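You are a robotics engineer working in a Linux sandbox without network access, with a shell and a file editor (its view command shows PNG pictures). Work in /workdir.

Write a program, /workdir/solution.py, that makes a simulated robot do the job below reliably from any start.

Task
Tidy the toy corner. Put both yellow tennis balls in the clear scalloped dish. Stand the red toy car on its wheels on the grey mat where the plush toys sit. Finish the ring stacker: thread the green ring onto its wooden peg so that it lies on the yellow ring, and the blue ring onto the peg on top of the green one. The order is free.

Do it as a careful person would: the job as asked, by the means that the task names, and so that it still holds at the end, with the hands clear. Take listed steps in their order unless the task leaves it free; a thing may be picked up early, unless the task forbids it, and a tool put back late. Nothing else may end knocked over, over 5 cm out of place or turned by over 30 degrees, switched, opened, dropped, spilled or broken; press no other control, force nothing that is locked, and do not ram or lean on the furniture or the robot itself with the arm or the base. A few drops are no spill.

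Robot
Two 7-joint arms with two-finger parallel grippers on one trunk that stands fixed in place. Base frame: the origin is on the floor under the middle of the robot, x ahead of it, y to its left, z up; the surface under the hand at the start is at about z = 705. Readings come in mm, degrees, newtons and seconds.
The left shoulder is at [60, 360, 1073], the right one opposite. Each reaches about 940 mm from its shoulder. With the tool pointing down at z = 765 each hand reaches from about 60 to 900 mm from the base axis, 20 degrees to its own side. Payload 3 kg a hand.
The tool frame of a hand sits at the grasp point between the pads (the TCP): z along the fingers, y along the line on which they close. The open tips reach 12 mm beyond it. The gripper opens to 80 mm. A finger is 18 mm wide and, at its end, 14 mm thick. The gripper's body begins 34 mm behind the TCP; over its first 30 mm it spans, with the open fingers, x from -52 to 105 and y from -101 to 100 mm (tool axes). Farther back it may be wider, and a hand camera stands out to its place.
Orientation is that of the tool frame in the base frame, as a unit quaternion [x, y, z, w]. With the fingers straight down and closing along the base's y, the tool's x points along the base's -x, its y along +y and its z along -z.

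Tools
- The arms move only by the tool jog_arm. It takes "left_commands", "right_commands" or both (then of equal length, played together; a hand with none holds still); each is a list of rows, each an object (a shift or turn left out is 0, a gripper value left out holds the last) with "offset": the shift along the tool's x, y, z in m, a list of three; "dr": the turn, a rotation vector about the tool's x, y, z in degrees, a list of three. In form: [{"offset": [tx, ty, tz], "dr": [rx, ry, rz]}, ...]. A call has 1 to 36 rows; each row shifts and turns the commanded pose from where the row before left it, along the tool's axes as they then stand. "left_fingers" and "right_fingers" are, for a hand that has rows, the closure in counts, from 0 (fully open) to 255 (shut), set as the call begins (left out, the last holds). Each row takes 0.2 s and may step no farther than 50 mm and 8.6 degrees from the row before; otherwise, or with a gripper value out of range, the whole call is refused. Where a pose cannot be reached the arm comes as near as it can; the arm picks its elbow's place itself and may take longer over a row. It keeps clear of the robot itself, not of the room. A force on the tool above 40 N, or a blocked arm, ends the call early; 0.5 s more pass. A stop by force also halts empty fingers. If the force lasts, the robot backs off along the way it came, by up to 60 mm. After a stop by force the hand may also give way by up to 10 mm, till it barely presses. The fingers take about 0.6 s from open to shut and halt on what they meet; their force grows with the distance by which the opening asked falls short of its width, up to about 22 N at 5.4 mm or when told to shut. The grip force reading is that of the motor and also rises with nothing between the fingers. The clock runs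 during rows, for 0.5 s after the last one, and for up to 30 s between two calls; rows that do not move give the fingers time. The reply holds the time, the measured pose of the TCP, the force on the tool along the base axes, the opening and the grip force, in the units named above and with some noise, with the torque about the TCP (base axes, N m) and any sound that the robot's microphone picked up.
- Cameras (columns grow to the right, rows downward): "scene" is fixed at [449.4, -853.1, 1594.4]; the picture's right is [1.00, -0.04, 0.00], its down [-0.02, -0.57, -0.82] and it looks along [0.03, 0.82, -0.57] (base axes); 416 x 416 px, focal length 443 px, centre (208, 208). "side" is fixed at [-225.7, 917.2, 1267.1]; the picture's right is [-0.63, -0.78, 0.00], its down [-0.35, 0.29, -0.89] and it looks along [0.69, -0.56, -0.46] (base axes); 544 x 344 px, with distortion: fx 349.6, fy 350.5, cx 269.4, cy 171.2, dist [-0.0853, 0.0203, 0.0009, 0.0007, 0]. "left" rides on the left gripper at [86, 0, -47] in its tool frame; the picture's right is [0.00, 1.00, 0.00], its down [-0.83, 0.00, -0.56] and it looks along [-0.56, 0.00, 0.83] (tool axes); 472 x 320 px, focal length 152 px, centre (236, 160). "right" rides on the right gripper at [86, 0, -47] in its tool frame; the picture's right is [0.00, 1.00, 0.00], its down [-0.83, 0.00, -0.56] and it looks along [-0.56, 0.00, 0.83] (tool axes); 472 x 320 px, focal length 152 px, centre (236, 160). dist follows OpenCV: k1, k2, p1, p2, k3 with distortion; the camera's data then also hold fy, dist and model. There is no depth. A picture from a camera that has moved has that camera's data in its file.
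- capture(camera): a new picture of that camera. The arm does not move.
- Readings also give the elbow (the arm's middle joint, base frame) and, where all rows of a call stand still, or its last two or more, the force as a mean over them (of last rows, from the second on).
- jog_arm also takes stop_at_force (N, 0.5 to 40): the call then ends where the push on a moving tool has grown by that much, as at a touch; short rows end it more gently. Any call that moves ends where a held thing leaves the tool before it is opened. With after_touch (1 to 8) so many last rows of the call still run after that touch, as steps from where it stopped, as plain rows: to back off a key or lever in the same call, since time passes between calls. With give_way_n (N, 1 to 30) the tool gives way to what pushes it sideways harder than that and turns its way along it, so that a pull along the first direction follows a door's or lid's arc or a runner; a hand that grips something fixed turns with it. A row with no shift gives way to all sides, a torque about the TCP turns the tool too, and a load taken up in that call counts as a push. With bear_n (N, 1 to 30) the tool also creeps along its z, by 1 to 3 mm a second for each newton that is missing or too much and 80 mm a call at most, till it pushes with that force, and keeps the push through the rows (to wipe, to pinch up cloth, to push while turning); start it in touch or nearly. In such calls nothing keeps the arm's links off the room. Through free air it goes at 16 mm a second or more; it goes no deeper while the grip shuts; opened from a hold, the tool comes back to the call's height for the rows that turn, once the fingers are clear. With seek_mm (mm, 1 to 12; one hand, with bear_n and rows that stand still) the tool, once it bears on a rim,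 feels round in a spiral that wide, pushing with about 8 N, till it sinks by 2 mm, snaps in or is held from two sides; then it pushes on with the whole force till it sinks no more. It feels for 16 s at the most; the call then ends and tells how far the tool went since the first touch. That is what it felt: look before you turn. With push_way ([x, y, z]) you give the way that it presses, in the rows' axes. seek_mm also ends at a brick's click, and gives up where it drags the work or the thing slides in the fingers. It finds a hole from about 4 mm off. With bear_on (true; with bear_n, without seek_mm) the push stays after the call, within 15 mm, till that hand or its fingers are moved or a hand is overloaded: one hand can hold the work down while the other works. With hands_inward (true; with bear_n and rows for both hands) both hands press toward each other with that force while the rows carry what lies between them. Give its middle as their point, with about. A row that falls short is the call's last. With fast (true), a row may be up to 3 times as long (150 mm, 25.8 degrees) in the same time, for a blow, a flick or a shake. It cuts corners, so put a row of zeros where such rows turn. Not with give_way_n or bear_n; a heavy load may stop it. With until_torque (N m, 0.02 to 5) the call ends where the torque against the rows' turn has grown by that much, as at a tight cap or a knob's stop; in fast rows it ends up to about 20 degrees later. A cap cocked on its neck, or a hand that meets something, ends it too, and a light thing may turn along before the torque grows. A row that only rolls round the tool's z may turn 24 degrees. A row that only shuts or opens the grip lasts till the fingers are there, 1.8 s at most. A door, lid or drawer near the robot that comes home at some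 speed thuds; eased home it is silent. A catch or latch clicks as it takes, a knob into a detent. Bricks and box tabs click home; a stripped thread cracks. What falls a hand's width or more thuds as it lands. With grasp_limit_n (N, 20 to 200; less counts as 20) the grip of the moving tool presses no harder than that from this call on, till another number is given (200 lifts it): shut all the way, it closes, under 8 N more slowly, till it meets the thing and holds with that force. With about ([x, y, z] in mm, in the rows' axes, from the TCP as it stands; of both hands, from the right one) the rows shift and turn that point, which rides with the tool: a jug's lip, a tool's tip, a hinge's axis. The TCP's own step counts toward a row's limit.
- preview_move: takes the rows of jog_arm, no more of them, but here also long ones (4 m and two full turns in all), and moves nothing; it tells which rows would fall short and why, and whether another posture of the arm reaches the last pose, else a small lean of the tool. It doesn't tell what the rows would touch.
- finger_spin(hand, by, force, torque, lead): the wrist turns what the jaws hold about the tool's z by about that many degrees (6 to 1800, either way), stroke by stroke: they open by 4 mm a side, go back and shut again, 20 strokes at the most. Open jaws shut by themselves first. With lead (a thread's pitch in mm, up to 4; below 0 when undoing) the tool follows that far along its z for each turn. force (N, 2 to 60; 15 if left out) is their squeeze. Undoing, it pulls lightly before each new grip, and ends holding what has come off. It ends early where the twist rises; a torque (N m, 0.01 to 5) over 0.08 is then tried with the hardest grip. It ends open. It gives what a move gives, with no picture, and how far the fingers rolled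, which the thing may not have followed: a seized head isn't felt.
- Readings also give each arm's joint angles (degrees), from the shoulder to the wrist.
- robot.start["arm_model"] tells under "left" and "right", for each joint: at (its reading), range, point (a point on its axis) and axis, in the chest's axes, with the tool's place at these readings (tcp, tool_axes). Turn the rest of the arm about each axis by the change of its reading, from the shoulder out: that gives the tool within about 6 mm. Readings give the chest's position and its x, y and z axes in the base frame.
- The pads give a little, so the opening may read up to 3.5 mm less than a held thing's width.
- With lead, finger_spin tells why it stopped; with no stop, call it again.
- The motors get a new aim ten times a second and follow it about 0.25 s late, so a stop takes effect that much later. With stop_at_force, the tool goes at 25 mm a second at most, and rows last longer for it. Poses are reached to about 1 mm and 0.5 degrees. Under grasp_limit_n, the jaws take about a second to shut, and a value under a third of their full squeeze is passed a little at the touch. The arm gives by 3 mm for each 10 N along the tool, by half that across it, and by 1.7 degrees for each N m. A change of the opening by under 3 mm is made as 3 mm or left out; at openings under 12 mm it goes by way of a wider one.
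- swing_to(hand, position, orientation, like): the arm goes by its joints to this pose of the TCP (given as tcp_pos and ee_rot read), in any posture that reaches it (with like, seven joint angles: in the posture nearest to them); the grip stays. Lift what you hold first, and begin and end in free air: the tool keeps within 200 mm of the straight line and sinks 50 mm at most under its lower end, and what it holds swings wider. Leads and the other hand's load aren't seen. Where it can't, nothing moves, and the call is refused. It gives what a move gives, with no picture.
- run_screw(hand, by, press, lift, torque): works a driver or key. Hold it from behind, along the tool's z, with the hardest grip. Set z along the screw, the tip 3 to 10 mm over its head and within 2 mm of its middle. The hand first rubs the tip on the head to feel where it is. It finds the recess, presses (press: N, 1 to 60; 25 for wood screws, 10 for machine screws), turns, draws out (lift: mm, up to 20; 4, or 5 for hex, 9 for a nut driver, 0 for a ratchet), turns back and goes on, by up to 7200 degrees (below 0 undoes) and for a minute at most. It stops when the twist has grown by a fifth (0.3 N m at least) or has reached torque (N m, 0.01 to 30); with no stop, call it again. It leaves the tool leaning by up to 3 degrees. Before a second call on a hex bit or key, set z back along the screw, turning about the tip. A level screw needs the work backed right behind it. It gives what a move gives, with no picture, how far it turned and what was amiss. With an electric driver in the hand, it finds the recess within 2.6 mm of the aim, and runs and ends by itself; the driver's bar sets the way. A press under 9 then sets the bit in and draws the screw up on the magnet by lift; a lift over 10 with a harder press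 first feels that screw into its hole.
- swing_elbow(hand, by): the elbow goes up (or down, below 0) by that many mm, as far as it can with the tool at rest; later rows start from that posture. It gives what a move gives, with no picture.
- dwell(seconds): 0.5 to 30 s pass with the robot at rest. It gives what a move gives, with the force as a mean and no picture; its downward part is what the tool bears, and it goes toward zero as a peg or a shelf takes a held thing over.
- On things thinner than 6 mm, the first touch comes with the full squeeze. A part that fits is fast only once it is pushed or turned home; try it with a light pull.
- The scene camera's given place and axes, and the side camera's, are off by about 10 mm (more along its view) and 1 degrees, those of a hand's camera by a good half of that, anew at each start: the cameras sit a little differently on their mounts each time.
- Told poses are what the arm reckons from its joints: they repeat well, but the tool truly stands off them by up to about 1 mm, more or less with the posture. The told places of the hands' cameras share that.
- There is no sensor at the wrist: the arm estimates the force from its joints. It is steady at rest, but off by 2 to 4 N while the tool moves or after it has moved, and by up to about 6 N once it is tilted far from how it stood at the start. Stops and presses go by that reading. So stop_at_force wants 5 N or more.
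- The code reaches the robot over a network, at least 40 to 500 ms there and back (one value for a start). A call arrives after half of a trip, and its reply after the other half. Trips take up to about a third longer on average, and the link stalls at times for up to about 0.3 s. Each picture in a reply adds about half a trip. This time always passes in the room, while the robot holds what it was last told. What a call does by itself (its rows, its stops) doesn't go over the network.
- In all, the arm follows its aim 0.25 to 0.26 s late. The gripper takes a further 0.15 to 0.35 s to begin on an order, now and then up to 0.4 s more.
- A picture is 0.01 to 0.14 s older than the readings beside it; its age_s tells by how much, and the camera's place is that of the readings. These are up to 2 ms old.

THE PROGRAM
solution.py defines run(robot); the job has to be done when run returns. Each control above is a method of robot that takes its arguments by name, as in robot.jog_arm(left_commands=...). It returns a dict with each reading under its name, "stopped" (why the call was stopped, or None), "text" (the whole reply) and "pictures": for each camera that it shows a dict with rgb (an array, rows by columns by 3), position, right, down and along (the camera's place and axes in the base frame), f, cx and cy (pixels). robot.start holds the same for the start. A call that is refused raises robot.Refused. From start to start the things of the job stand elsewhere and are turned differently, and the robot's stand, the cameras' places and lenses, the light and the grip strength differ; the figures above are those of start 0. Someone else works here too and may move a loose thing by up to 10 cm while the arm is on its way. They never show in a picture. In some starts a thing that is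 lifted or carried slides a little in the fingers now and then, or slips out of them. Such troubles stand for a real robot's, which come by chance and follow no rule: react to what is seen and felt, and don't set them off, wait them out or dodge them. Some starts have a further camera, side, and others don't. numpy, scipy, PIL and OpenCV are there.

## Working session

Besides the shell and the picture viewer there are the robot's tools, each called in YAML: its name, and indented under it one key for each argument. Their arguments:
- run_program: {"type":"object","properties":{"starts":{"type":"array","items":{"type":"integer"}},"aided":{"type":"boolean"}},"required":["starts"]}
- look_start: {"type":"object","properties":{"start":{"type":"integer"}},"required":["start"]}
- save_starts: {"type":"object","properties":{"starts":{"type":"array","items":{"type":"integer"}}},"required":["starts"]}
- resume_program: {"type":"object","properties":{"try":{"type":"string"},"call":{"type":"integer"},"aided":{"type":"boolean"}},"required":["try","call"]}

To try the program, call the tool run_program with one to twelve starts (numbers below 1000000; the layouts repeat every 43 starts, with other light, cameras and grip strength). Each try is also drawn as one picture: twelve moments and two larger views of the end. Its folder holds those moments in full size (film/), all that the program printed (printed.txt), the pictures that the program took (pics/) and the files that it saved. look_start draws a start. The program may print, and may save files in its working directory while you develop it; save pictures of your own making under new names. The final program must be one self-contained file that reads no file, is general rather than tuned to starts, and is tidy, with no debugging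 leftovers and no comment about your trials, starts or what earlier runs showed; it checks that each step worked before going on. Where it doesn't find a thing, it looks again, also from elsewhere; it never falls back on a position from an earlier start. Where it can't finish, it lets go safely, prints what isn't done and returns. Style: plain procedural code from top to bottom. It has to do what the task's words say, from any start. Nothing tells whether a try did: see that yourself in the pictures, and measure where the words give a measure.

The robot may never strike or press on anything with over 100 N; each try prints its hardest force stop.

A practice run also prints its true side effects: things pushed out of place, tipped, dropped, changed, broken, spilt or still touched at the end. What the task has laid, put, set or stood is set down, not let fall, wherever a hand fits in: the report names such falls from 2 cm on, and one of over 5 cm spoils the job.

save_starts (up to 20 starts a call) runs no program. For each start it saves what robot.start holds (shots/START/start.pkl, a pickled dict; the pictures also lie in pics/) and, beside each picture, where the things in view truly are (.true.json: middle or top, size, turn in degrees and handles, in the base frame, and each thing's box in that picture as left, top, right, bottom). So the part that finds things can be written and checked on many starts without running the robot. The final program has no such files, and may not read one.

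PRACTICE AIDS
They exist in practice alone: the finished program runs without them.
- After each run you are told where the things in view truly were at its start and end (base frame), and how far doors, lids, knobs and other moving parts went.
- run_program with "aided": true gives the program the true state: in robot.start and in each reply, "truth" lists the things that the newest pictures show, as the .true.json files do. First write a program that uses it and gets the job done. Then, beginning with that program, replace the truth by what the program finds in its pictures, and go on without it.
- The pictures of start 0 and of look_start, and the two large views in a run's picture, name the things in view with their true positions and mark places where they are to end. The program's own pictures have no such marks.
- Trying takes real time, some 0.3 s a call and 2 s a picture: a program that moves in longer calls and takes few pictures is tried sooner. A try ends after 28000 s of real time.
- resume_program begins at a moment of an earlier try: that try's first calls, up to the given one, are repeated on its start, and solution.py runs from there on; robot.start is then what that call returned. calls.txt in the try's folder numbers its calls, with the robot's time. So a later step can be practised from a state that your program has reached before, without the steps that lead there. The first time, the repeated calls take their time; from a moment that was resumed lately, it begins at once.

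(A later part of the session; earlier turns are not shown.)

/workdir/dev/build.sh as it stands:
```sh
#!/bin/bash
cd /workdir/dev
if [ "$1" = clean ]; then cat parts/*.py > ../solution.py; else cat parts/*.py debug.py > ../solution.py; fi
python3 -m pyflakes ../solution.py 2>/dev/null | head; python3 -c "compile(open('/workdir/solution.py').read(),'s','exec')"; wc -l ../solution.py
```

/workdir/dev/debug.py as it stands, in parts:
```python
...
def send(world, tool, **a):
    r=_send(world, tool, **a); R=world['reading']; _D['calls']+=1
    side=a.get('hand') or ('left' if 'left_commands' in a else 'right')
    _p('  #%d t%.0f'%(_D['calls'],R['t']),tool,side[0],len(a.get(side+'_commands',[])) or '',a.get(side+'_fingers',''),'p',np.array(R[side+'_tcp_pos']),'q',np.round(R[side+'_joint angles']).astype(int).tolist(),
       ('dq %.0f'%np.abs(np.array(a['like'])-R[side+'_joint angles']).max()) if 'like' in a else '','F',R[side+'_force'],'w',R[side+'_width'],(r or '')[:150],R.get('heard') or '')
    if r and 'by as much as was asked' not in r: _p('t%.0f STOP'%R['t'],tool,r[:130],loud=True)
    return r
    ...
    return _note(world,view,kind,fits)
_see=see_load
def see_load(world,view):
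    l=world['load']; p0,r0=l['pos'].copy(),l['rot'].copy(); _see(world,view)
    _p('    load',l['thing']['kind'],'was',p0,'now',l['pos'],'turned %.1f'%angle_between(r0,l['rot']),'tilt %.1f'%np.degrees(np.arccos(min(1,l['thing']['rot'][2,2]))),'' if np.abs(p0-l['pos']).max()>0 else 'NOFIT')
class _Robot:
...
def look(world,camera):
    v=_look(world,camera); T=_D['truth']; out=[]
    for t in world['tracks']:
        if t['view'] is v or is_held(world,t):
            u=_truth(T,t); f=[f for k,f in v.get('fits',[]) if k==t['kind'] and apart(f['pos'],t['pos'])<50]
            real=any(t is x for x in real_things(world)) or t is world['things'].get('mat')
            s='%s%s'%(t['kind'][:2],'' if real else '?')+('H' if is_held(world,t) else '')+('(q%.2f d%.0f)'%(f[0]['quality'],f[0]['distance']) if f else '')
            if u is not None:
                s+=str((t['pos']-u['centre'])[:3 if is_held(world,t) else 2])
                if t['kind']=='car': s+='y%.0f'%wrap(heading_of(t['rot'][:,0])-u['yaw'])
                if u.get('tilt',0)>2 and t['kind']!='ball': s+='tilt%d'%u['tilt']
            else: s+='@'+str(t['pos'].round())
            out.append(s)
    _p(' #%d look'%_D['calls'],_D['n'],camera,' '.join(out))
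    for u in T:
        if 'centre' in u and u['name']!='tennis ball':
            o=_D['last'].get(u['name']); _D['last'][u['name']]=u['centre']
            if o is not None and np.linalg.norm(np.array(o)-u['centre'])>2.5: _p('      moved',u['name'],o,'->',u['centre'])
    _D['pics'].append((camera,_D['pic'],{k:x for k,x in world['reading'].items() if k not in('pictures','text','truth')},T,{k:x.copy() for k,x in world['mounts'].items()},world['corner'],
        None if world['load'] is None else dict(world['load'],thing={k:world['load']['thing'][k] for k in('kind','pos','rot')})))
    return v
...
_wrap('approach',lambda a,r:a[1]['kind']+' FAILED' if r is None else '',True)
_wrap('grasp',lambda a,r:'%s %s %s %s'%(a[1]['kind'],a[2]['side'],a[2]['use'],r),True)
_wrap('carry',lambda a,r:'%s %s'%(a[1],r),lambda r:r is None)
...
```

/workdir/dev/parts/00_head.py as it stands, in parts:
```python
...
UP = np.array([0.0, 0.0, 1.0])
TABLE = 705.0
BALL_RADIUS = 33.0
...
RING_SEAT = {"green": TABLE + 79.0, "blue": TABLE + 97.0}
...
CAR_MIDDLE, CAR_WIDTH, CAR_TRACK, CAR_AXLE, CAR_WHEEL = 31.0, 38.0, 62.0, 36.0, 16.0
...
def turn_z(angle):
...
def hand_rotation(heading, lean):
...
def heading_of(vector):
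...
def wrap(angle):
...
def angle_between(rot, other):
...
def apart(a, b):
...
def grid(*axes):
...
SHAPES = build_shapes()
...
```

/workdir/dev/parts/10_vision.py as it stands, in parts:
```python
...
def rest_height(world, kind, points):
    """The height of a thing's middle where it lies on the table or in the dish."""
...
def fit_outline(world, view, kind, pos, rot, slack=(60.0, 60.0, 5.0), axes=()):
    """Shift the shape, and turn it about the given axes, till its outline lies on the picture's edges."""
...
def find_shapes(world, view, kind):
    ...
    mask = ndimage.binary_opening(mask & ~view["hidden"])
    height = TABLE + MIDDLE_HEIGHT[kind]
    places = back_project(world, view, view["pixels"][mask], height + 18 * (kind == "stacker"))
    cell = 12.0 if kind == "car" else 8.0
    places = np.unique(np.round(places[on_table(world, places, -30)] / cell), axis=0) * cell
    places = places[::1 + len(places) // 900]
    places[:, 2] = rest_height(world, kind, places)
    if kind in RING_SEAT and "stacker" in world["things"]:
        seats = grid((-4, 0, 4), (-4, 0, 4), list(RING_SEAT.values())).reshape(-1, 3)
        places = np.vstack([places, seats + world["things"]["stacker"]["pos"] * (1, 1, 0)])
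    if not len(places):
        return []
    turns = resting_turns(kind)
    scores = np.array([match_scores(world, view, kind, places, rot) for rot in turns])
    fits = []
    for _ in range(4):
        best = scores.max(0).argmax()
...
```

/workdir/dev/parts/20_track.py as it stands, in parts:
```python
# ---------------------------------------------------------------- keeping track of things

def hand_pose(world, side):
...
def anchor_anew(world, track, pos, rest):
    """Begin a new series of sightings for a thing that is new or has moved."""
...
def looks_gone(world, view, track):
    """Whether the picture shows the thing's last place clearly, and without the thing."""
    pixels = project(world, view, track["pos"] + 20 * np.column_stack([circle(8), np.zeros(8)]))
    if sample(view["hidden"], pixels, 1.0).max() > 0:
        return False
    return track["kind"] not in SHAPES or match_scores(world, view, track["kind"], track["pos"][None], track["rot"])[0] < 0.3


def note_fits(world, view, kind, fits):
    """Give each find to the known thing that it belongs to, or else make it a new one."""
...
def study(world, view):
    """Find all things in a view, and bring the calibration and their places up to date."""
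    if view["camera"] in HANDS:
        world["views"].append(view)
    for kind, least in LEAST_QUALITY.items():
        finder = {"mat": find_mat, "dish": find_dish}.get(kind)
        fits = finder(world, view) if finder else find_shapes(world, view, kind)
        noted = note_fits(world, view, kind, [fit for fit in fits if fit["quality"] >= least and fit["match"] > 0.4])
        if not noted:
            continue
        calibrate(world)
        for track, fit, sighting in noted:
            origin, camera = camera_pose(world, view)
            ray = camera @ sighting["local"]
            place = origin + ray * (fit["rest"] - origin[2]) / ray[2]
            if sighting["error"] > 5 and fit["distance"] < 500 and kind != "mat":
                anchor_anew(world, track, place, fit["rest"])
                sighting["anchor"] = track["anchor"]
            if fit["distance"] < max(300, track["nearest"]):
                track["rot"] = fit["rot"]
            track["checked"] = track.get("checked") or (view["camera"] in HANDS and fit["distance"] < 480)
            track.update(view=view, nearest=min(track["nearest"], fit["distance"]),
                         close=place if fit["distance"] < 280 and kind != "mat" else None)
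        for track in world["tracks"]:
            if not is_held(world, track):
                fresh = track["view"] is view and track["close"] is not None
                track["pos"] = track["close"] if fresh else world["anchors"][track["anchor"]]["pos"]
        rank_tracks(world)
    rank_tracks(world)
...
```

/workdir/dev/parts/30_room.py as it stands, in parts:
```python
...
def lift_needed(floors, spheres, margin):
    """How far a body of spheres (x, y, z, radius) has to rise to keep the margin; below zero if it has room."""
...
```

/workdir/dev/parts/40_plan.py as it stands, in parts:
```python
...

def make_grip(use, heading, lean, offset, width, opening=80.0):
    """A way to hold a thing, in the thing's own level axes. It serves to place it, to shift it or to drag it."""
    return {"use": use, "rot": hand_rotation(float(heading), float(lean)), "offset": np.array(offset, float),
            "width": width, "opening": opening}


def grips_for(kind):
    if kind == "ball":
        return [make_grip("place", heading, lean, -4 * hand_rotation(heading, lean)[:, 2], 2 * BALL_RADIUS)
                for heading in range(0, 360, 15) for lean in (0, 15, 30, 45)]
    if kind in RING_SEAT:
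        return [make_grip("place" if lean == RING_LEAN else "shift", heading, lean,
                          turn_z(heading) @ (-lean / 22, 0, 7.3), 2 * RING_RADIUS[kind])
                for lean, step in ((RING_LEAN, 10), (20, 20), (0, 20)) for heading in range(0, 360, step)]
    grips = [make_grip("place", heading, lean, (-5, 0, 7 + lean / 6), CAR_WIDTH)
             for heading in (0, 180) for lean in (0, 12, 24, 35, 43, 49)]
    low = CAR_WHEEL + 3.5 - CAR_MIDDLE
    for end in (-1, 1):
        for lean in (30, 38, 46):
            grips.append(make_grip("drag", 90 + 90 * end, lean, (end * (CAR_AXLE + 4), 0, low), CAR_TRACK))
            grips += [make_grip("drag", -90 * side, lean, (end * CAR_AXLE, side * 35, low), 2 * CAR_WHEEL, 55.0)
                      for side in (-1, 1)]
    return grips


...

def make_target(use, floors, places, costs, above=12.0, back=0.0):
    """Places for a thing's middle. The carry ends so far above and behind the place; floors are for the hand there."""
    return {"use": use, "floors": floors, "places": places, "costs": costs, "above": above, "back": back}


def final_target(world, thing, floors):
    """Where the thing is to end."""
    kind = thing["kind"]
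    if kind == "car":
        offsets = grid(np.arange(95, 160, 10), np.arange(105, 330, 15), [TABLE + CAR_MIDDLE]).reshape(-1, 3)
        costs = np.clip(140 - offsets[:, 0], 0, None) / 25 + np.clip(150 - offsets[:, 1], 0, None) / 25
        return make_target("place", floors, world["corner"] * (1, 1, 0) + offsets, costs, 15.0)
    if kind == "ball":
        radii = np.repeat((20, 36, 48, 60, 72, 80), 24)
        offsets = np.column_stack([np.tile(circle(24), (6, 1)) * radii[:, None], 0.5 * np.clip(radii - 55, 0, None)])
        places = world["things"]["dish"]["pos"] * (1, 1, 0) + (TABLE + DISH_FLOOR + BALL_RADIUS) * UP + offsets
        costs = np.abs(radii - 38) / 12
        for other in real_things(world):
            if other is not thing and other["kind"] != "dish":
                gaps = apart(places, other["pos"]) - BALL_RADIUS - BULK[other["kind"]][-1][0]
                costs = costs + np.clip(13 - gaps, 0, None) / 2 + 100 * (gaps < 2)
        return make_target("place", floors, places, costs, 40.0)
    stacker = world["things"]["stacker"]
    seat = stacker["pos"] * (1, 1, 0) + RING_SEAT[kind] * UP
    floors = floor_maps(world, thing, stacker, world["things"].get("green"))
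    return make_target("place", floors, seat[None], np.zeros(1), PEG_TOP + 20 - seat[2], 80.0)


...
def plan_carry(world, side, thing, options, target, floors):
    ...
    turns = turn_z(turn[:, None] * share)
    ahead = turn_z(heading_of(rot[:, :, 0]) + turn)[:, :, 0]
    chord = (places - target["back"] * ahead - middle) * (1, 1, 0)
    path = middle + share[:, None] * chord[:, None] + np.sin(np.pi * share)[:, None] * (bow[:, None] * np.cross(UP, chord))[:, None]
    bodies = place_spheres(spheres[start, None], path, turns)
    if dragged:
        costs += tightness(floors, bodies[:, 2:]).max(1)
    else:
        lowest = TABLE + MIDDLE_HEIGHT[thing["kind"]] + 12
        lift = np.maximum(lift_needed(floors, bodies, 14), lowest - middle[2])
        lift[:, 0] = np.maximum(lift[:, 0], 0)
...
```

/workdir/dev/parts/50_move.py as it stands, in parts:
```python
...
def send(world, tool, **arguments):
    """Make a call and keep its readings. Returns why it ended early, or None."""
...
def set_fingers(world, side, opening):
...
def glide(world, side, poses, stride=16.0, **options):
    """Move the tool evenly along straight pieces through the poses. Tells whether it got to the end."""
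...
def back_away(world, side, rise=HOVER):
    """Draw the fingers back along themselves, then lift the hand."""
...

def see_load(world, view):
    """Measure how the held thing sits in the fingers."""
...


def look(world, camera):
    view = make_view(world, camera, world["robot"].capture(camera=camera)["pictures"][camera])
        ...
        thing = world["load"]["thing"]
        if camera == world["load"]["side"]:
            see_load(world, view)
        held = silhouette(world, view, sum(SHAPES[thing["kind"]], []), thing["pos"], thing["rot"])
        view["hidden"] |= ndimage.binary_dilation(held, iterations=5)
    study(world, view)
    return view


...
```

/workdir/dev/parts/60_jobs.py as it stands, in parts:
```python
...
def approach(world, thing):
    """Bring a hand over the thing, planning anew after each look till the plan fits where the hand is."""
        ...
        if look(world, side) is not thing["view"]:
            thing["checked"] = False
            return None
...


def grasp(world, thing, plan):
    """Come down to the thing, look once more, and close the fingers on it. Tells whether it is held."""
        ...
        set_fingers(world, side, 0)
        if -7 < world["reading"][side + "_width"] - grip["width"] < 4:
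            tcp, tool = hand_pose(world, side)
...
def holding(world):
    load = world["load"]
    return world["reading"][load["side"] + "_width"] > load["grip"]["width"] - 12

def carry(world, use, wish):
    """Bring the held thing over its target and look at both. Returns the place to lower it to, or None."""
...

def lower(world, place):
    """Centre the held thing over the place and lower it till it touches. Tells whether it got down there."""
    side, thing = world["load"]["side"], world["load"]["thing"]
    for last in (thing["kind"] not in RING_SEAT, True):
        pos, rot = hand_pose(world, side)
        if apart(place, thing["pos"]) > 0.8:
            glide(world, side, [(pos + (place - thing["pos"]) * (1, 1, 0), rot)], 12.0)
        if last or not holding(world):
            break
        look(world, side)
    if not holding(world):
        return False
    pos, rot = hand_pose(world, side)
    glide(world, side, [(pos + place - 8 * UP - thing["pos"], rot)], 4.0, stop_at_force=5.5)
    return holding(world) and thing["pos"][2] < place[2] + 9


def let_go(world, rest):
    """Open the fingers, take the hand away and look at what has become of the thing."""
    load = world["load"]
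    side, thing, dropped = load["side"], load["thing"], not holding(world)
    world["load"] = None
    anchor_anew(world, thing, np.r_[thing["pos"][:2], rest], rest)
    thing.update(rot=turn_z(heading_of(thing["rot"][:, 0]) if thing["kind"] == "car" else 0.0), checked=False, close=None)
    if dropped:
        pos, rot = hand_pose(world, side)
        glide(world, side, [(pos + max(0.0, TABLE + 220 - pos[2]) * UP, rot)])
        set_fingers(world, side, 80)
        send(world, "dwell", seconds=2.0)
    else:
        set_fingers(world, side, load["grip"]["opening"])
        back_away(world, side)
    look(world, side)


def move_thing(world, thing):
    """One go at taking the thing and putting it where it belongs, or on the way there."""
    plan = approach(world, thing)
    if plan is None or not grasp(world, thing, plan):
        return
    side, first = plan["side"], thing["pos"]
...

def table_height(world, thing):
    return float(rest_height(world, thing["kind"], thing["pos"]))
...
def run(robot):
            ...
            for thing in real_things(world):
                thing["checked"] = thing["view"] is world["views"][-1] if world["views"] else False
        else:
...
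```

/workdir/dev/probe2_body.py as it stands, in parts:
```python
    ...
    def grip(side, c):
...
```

View /workdir/view/t.png

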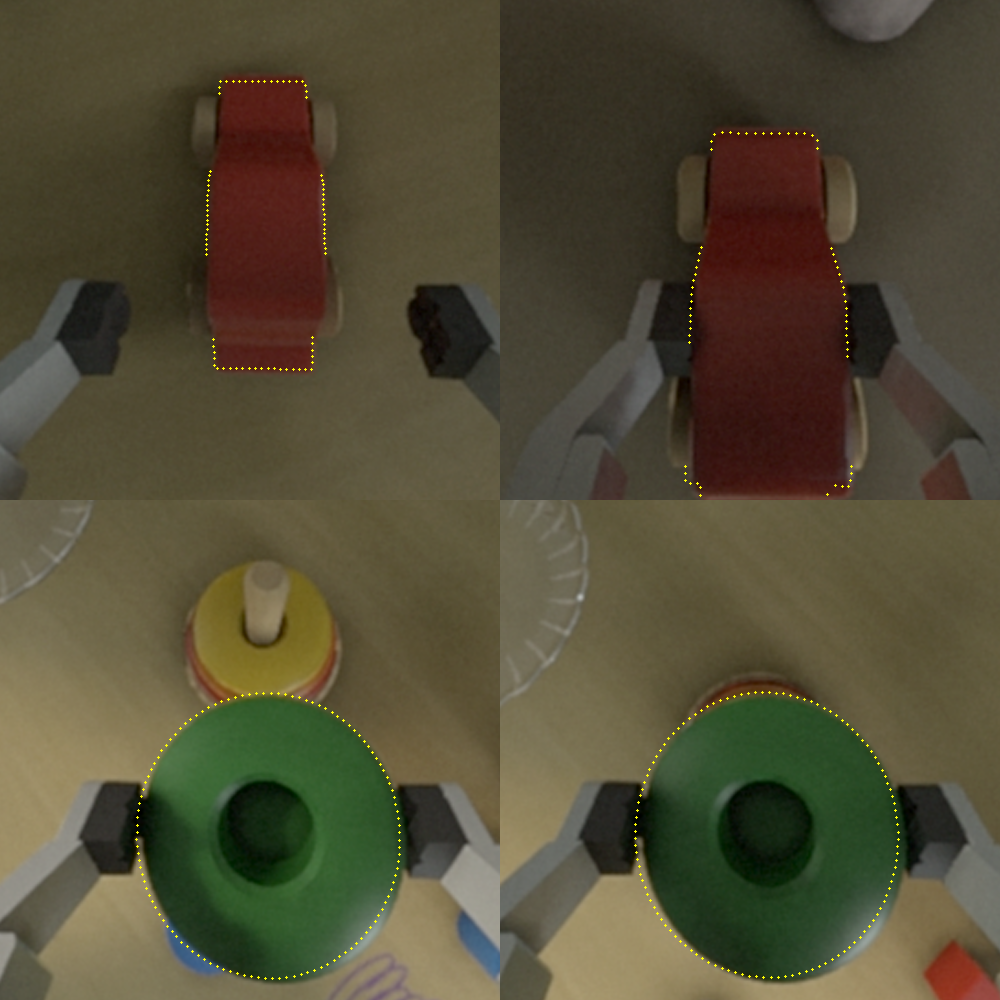

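```bash
cd /workdir/dev; python3 - <<'EOF'
def sub(p,*pairs):
    s=open(p).read()
    for a,b in pairs:
        assert s.count(a)==1,(p,a,s.count(a))
        s=s.replace(a,b)
    open(p,'w').write(s)
def cut(p,a,b,new):
    s=open(p).read(); i=s.index(a); j=s.index(b,i) if b else len(s); open(p,'w').write(s[:i]+new+s[j:])
open('ed.py','w').write('''def sub(p,*pairs):
    s=open(p).read()
    for a,b in pairs:
        assert s.count(a)==1,(p,a,s.count(a))
        s=s.replace(a,b)
    open(p,'w').write(s)
def cut(p,a,b,new):
    s=open(p).read(); i=s.index(a); j=s.index(b,i) if b else len(s); open(p,'w').write(s[:i]+new+s[j:])
''')
sub('parts/10_vision.py',('list(RING_SEAT.values())','[RING_SEAT[kind]]'))
sub('parts/20_track.py',
 ('''        noted = note_fits(world, view, kind, [fit for fit in fits if fit["quality"] >= least and fit["match"] > 0.4])
''','''        fits = [fit for fit in fits if fit["quality"] >= least and fit["match"] > 0.4
                and abs(fit["pos"][2] - fit["rest"]) < 6 + 0.02 * fit["distance"]]
        noted = note_fits(world, view, kind, fits)
'''),
 ('''                track["rot"] = fit["rot"]
''','''                track["rot"] = fit["rot"] @ turn_z(180.0 * (fit["rot"][:, 0] @ track["rot"][:, 0] < 0))
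'''),
 ('''    return track["kind"] not in SHAPES or match''','''    return track["kind"] not in SHAPES or match'''))
sub('parts/40_plan.py',
 ('''def make_grip(use, heading, lean, offset, width, opening=80.0):
    """A way to hold a thing, in the thing's own level axes. It serves to place it, to shift it or to drag it."""
    return {"use": use, "rot": hand_rotation(float(heading), float(lean)), "offset": np.array(offset, float),
            "width": width, "opening": opening}''','''def make_grip(use, heading, lean, offset, width, give=7.0, opening=80.0):
    """A way to hold a thing, in the thing's own level axes. It serves to place it, to shift it or to drag it."""
    return {"use": use, "rot": hand_rotation(float(heading), float(lean)), "offset": np.array(offset, float),
            "widths": (width - give, width + 4), "opening": opening}'''),
 ('[:, 2], 2 * BALL_RADIUS)','[:, 2], 2 * BALL_RADIUS, give=38.0)'),
 ('(-5, 0, 7 + lean / 6), CAR_WIDTH)','turn_z(heading) @ (-3, 0, 7 + lean / 6), CAR_WIDTH)'),
 ('2 * CAR_WHEEL, 55.0)','2 * CAR_WHEEL, opening=55.0)'),
 ('''MIDDLE_HEIGHT[thing["kind"]] + 12
        lift = np.maximum(lift_needed(floors, bodies, 14), lowest - middle[2])''','''MIDDLE_HEIGHT[thing["kind"]] + 18
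        lift = np.maximum(lift_needed(floors, bodies - (0, 0, 8, 0), 14), lowest - middle[2])'''),
 ('above=12.0','above=18.0'),('offsets, costs, 15.0)','offsets, costs)'),('PEG_TOP + 20 - seat[2]','PEG_TOP + 24 - seat[2]'))
cut('parts/50_move.py','def see_load','def look(','''def see_ring(world, view):
    """Measure where the held ring sits in the fingers."""
    load = world["load"]
    ring, (pos, rot) = load["thing"], hand_pose(world, load["side"])
    fits = [fit_outline(world, view, ring["kind"], ring["pos"] + rot @ slide, ring["rot"], (8.0, 8.0, 8.0))
            for slide in grid((0, -8, 8), [0], (0, -8, 8)).reshape(-1, 3)]
    fit = max(filter(None, fits), key=lambda fit: fit["quality"], default=None)
    if fit is not None and fit["quality"] > 0.5:
        load["pos"], ring["pos"] = (fit["pos"] - pos) @ rot, fit["pos"]


''')
sub('parts/50_move.py',('''        if camera == world["load"]["side"]:
            see_load(world, view)''','''        if camera == world["load"]["side"] and thing["kind"] in RING_SEAT:
            see_ring(world, view)'''),('iterations=5)','iterations=6)'))
sub('parts/60_jobs.py',
 ('''        if -7 < world["reading"][side + "_width"] - grip["width"] < 4:''','''        if grip["widths"][0] < world["reading"][side + "_width"] < grip["widths"][1]:'''),
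 ('''> load["grip"]["width"] - 12''','''> load["grip"]["widths"][0] - 6'''),
 ('''                thing["checked"] = thing["view"] is world["views"][-1] if world["views"] else False''','''                thing["checked"] = False'''))
cut('parts/60_jobs.py','def lower','def table_height','''def lower(world, place):
    """Centre the held thing over the place and lower it till it bears there. If it doesn't, lift it again."""
    side, thing = world["load"]["side"], world["load"]["thing"]
    is_ring = thing["kind"] in RING_SEAT
    for second in (False, True)[:1 + is_ring]:
        if second and holding(world):
            look(world, side)
        pos, rot = hand_pose(world, side)
        if apart(place, thing["pos"]) > 1.0 and holding(world):
            glide(world, side, [(pos + (place - thing["pos"]) * (1, 1, 0), rot)], 12.0)
    pos, rot = hand_pose(world, side)
    bottom = pos + place - 14 * UP - thing["pos"]
    for allowance in (5, 10 if is_ring else 24):
        if not holding(world) or glide(world, side, [(bottom, rot)], 4.0, stop_at_force=5.5):
            break
        if holding(world) and thing["pos"][2] < place[2] + allowance:
            return True
    if holding(world):
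        glide(world, side, [(pos, rot)], 10.0)
    return False


def let_go(world, rest=None):
    """Open the fingers, take the hand away and look at what has become of the thing."""
    load = world["load"]
    side, thing, dropped = load["side"], load["thing"], not holding(world)
    world["load"] = None
    rest = float(rest_height(world, thing["kind"], thing["pos"])) if rest is None else rest
    anchor_anew(world, thing, np.r_[thing["pos"][:2], rest], rest)
    thing.update(rot=turn_z(heading_of(thing["rot"][:, 0]) if thing["kind"] == "car" else 0.0), checked=False, close=None)
    set_fingers(world, side, load["grip"]["opening"])
    back_away(world, side)
    if dropped:
        send(world, "dwell", seconds=2.0)
    look(world, side)


def move_thing(world, thing):
    """One go at taking the thing and putting it where it belongs, or on the way there. Failing that, it is put aside."""
    plan = approach(world, thing)
    if plan is None or not grasp(world, thing, plan):
        return
    thing["shifts"] = 0 if plan["use"] == "place" else thing["shifts"] + 1
    for use, wish in [(plan["use"], plan["wish"])] * 3 + [("shift", None)] * 3 * (plan["use"] != "drag"):
        place = carry(world, use, thing["pos"] if wish is None else wish)
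        if place is not None and (use == "drag" or lower(world, place)):
            return let_go(world, RING_SEAT.get(thing["kind"]) if use == "place" else None)
        if not holding(world):
            return let_go(world)
    pos, rot = hand_pose(world, plan["side"])
    glide(world, plan["side"], [(np.r_[pos[:2], TABLE + 10], rot)], 4.0, stop_at_force=5.5)
    let_go(world)


''')
cut('parts/60_jobs.py','def table_height','# ------','')
sub('debug.py',('''_see=see_load
def see_load(''','''_see=see_ring
def see_ring('''),("""'turned %.1f'%angle_between(r0,l['rot']),'tilt %.1f'%np.degrees(np.arccos(min(1,l['thing']['rot'][2,2]))),""",""),
 ("wrap(heading_of(t['rot'][:,0])-u['yaw'])","(wrap(2*(heading_of(t['rot'][:,0])-u['yaw']))/2)"),("u['name']!='tennis ball'","u['name']!='tennis ball' and 'wheels' not in u['name']"),
 ("'%s %s %s %s'%(a[1]['kind'],a[2]['side'],a[2]['use'],r),True)","'%s %s %s %s'%(a[1]['kind'],a[2]['side'],a[2]['use'],r),lambda r:not r)"),
 ("r[:130],loud","r[:70],loud"))
EOF
./build.sh
```

```text
1481 ../solution.py
```

run_program:
  starts: [0,7,16,19]
  aided: true

```text
start 0: the program ran to its end; ended at 263 s after 123 calls; force stops 0; side effects: none; picture: runs/006_start0/film.png
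truly, at the start (base frame, mm): tennis ball middle [554.0, 588.0, 738.0], turned -4.0 degrees; clear scalloped dish middle [544.0, 312.0, 720.0], turned 68.0 degrees; tennis ball middle [321.0, 652.0, 738.0], turned 166.0 degrees; toy car middle [912.0, 179.0, 736.0], turned -19.0 degrees; grey top top [865.0, 659.0, 705.0], turned -90.0 degrees; green stacking ring middle [280.0, 209.0, 714.0], turned -1.0 degrees; ring stacker middle [632.0, 52.0, 776.0], turned -170.0 degrees; blue stacking ring middle [480.0, -61.0, 714.0], turned -90.0 degrees; yellow stacking ring middle [632.0, 52.0, 766.0], turned -171.0 degrees; orange stacking ring middle [632.0, 52.0, 748.0], turned -171.0 degrees; red stacking ring middle [632.0, 52.0, 730.0], turned -170.0 degrees; red cube block middle [630.0, -140.0, 721.0], turned -90.0 degrees; shape sorter lid middle [763.0, -215.0, 794.0], turned to -0.0 degrees (shut 0.0, open 115.0); blue cylinder block middle [608.0, -193.0, 724.0], turned -73.0 degrees; shape sorter box middle [765.0, -215.0, 747.0], turned -90.0 degrees; yellow triangle block middle [635.0, -243.0, 724.0], turned -56.0 degrees
truly, at the end (base frame, mm): tennis ball middle [569.0, 332.0, 742.0], turned -5.0 degrees; clear scalloped dish middle [537.0, 318.0, 720.0], turned 66.0 degrees; tennis ball middle [482.0, 349.0, 742.0], turned 159.0 degrees; toy car middle [806.0, 586.0, 736.0], turned 5.0 degrees; grey top top [865.0, 659.0, 705.0], turned -90.0 degrees; green stacking ring middle [632.0, 51.0, 784.0], turned 64.0 degrees; ring stacker middle [632.0, 52.0, 776.0], turned -171.0 degrees; blue stacking ring middle [634.0, 52.0, 802.0], turned -90.0 degrees; glockenspiel mallet middle [512.0, -470.0, 713.0], turned -90.0 degrees; toy glockenspiel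 middle [600.0, -470.0, 718.0], turned -90.0 degrees
truly, parts that move: shape sorter lid turns from 0 (shut) to 115 (open) degrees: -0 at the start, -0 to -0 on the way, -0 at the end; rear wheels of the red toy car turns from 0 (shut) to 360 (open) degrees: 0 at the start, -1.6 to 0.6 on the way, 0.5 at the end; front wheels of the red toy car turns from 0 (shut) to 360 (open) degrees: 0 at the start, -3.5 to 0 on the way, -3.5 at the end; top grey drawer slides from 0 (shut) to 296 (open) mm: 0 at the start, 0 to 0 on the way, 0 at the end; music box drum turns from 0 (shut) to 360 (open) degrees: 0 at the start, 0 to 0 on the way, 0 at the end; middle grey drawer slides from 0 (shut) to 296 (open) mm: 0 at the start, 0 to 0 on the way, 0 at the end
t98 grasp green right place False (0.1s)
end t263 pics 36 cpu 73

start 7: the program ran to its end; ended at 395 s after 181 calls; force stops 0; side effects: none; picture: runs/006_start7/film.png
truly, at the start (base frame, mm): tennis ball middle [642.0, 303.0, 738.0], turned 168.0 degrees; clear scalloped dish middle [598.0, -79.0, 720.0], turned 168.0 degrees; tennis ball middle [362.0, 293.0, 738.0], turned -72.0 degrees; toy car middle [906.0, -163.0, 736.0], turned 87.0 degrees; grey top top [915.0, 208.0, 705.0], turned -90.0 degrees; green stacking ring middle [300.0, -155.0, 714.0], turned -174.0 degrees; ring stacker middle [865.0, -359.0, 776.0], turned -115.0 degrees; blue stacking ring middle [537.0, -374.0, 714.0], turned 68.0 degrees; yellow stacking ring middle [865.0, -359.0, 766.0], turned -115.0 degrees; orange stacking ring middle [865.0, -359.0, 748.0], turned -115.0 degrees; red stacking ring middle [865.0, -359.0, 730.0], turned -115.0 degrees; red cube block middle [680.0, -590.0, 721.0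], turned -90.0 degrees; rear wheels of the red toy car middle [904.0, -199.0, 721.0], turned to 0.0 degrees (shut 0.0, open 360.0); blue cylinder block middle [658.0, -643.0, 724.0], turned -73.0 degrees; front wheels of the red toy car middle [908.0, -127.0, 721.0], turned to 0.0 degrees (shut 0.0, open 360.0)
truly, at the end (base frame, mm): tennis ball middle [636.0, -148.0, 742.0], turned 145.0 degrees; clear scalloped dish middle [603.0, -87.0, 720.0], turned 168.0 degrees; tennis ball middle [580.0, -54.0, 742.0], turned -71.0 degrees; toy car middle [810.0, 256.0, 736.0], turned 17.0 degrees; grey top top [915.0, 208.0, 705.0], turned -90.0 degrees; green stacking ring middle [864.0, -359.0, 784.0], turned -96.0 degrees; ring stacker middle [865.0, -359.0, 776.0], turned -115.0 degrees; blue stacking ring middle [864.0, -359.0, 802.0], turned 104.0 degrees
truly, parts that move: rear wheels of the red toy car turns from 0 (shut) to 360 (open) degrees: 0 at the start, -178 to 3.8 on the way, -176.3 at the end; front wheels of the red toy car turns from 0 (shut) to 360 (open) degrees: 0 at the start, -5 to 1.1 on the way, -5 at the end; shape sorter lid turns from 0 (shut) to 115 (open) degrees: -0 at the start, -0 to -0 on the way, -0 at the end
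t297 lower False z 37.2 (0.0s)
t306 lower False z 37.8 (0.0s)
t352 lower False z 40.8 (0.0s)
t361 lower False z 37.8 (0.0s)
end t395 pics 46 cpu 95

start 16: the program ran to its end; ended at 457 s after 208 calls; force stops 0; side effects: none; picture: runs/006_start16/film.png
truly, at the start (base frame, mm): tennis ball middle [676.0, 303.0, 738.0], turned 60.0 degrees; clear scalloped dish middle [697.0, -23.0, 720.0], turned 176.0 degrees; tennis ball middle [335.0, 183.0, 738.0], turned 20.0 degrees; toy car middle [894.0, -140.0, 736.0], turned -67.0 degrees; grey top top [915.0, 208.0, 705.0], turned -90.0 degrees; green stacking ring middle [401.0, -181.0, 714.0], turned -14.0 degrees; ring stacker middle [698.0, -357.0, 776.0], turned -162.0 degrees; blue stacking ring middle [645.0, -207.0, 714.0], turned -31.0 degrees; yellow stacking ring middle [698.0, -357.0, 766.0], turned -162.0 degrees; orange stacking ring middle [698.0, -357.0, 748.0], turned -162.0 degrees; red stacking ring middle [698.0, -357.0, 730.0], turned -162.0 degrees
truly, at the end (base frame, mm): tennis ball middle [722.0, 1.0, 742.0], turned 61.0 degrees; clear scalloped dish middle [698.0, -23.0, 720.0], turned 176.0 degrees; tennis ball middle [672.0, -67.0, 742.0], turned -3.0 degrees; toy car middle [802.0, 164.0, 736.0], turned 9.0 degrees; grey top top [915.0, 208.0, 705.0], turned -90.0 degrees; green stacking ring middle [699.0, -360.0, 784.0], turned -14.0 degrees; ring stacker middle [698.0, -357.0, 776.0], turned -162.0 degrees; blue stacking ring middle [698.0, -358.0, 802.0], turned -56.0 degrees
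truly, parts that move: shape sorter lid turns from 0 (shut) to 115 (open) degrees: -0 at the start, -0 to -0 on the way, -0 at the end; front wheels of the red toy car turns from 0 (shut) to 360 (open) degrees: -0 at the start, -0 to 331.6 on the way, 308.1 at the end; rear wheels of the red toy car turns from 0 (shut) to 360 (open) degrees: -0 at the start, -22.6 to 44.5 on the way, 44.3 at the end
t43 plan_pick car@[ 894. -139.  737.] NONE (1.9s)
t43 approach car FAILED (1.9s)
t43 plan_pick car@[ 894. -139.  737.] NONE (1.8s)
t43 approach car FAILED (1.8s)
t43 plan_pick car@[ 894. -139.  737.] NONE (2.0s)
t43 approach car FAILED (2.0s)
t43 plan_pick car@[ 894. -139.  737.] NONE (1.9s)
t43 approach car FAILED (1.9s)
t43 plan_route NONE (0.7s)
t118 grasp blue right place False (0.2s)
t193 lower False z 38.0 (0.0s)
t202 lower False z 38.0 (0.0s)
t249 lower False z 37.5 (0.0s)
end t457 pics 52 cpu 120

start 19: the program ran to its end; ended at 281 s after 120 calls; force stops 0; side effects: none; picture: runs/006_start19/film.png
truly, at the start (base frame, mm): tennis ball middle [630.0, 404.0, 738.0], turned -76.0 degrees; clear scalloped dish middle [680.0, 137.0, 720.0], turned 164.0 degrees; tennis ball middle [291.0, 535.0, 738.0], turned 68.0 degrees; toy car middle [931.0, 183.0, 736.0], turned 62.0 degrees; grey top top [865.0, 459.0, 705.0], turned -90.0 degrees; green stacking ring middle [334.0, -69.0, 714.0], turned -47.0 degrees; ring stacker middle [678.0, -153.0, 776.0], turned -127.0 degrees; blue stacking ring middle [522.0, -65.0, 714.0], turned -5.0 degrees; yellow stacking ring middle [678.0, -153.0, 766.0], turned -128.0 degrees; orange stacking ring middle [678.0, -153.0, 748.0], turned -128.0 degrees; red stacking ring middle [678.0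, -153.0, 730.0], turned -127.0 degrees; red cube block middle [630.0, -340.0, 721.0], turned -90.0 degrees
truly, at the end (base frame, mm): tennis ball middle [656.0, 165.0, 742.0], turned -77.0 degrees; clear scalloped dish middle [676.0, 134.0, 720.0], turned 163.0 degrees; tennis ball middle [613.0, 102.0, 742.0], turned 11.0 degrees; toy car middle [905.0, 133.0, 736.0], turned 62.0 degrees; grey top top [865.0, 459.0, 705.0], turned -90.0 degrees; green stacking ring middle [678.0, -152.0, 784.0], turned -41.0 degrees; ring stacker middle [678.0, -153.0, 776.0], turned -127.0 degrees; blue stacking ring middle [679.0, -152.0, 802.0], turned -5.0 degrees; green hexagon block middle [608.0, -499.0, 724.0], turned -39.0 degrees
truly, parts that move: shape sorter lid turns from 0 (shut) to 115 (open) degrees: -0 at the start, -0 to -0 on the way, -0 at the end; rear wheels of the red toy car turns from 0 (shut) to 360 (open) degrees: 0 at the start, -207.9 to 0 on the way, -207.9 at the end; front wheels of the red toy car turns from 0 (shut) to 360 (open) degrees: 0 at the start, -202.8 to 0 on the way, -202.8 at the end; top grey drawer slides from 0 (shut) to 296 (open) mm: 0 at the start, 0 to 0 on the way, 0 at the end; middle grey drawer slides from 0 (shut) to 296 (open) mm: 0 at the start, 0 to 0 on the way, 0 at the end
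t59 grasp car left drag False (0.2s)
t69 plan_pick car@[903. 132. 736.] NONE (0.3s)
t69 approach car FAILED (6.7s)
t69 plan_pick car@[903. 132. 736.] NONE (0.3s)
t69 approach car FAILED (0.3s)
t69 plan_pick car@[903. 132. 736.] NONE (0.3s)
t69 approach car FAILED (0.3s)
t244 plan_pick car@[904. 132. 736.] NONE (0.3s)
t244 approach car FAILED (3.4s)
t244 plan_pick car@[904. 132. 736.] NONE (0.3s)
t244 approach car FAILED (0.3s)
t244 plan_pick car@[904. 132. 736.] NONE (0.3s)
t244 approach car FAILED (0.3s)
t244 plan_pick car@[904. 132. 736.] NONE (0.3s)
t244 approach car FAILED (0.3s)
t244 plan_pick car@[904. 132. 736.] NONE (0.3s)
t244 approach car FAILED (0.3s)
t244 plan_pick car@[904. 132. 736.] NONE (0.3s)
t244 approach car FAILED (0.3s)
t244 plan_pick car@[904. 132. 736.] NONE (0.3s)
t244 approach car FAILED (0.3s)
t244 plan_pick car@[904. 132. 736.] NONE (0.3s)
t244 approach car FAILED (0.3s)
t244 plan_pick car@[904. 132. 736.] NONE (0.3s)
t244 approach car FAILED (0.3s)
t244 plan_pick car@[904. 132. 736.] NONE (0.3s)
t244 approach car FAILED (0.3s)
t244 plan_pick car@[904. 132. 736.] NONE (0.3s)
t244 approach car FAILED (0.3s)
t244 plan_pick car@[904. 132. 736.] NONE (0.3s)
t244 approach car FAILED (0.3s)
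Not done: the red car is not on the mat
end t281 pics 34 cpu 79
```

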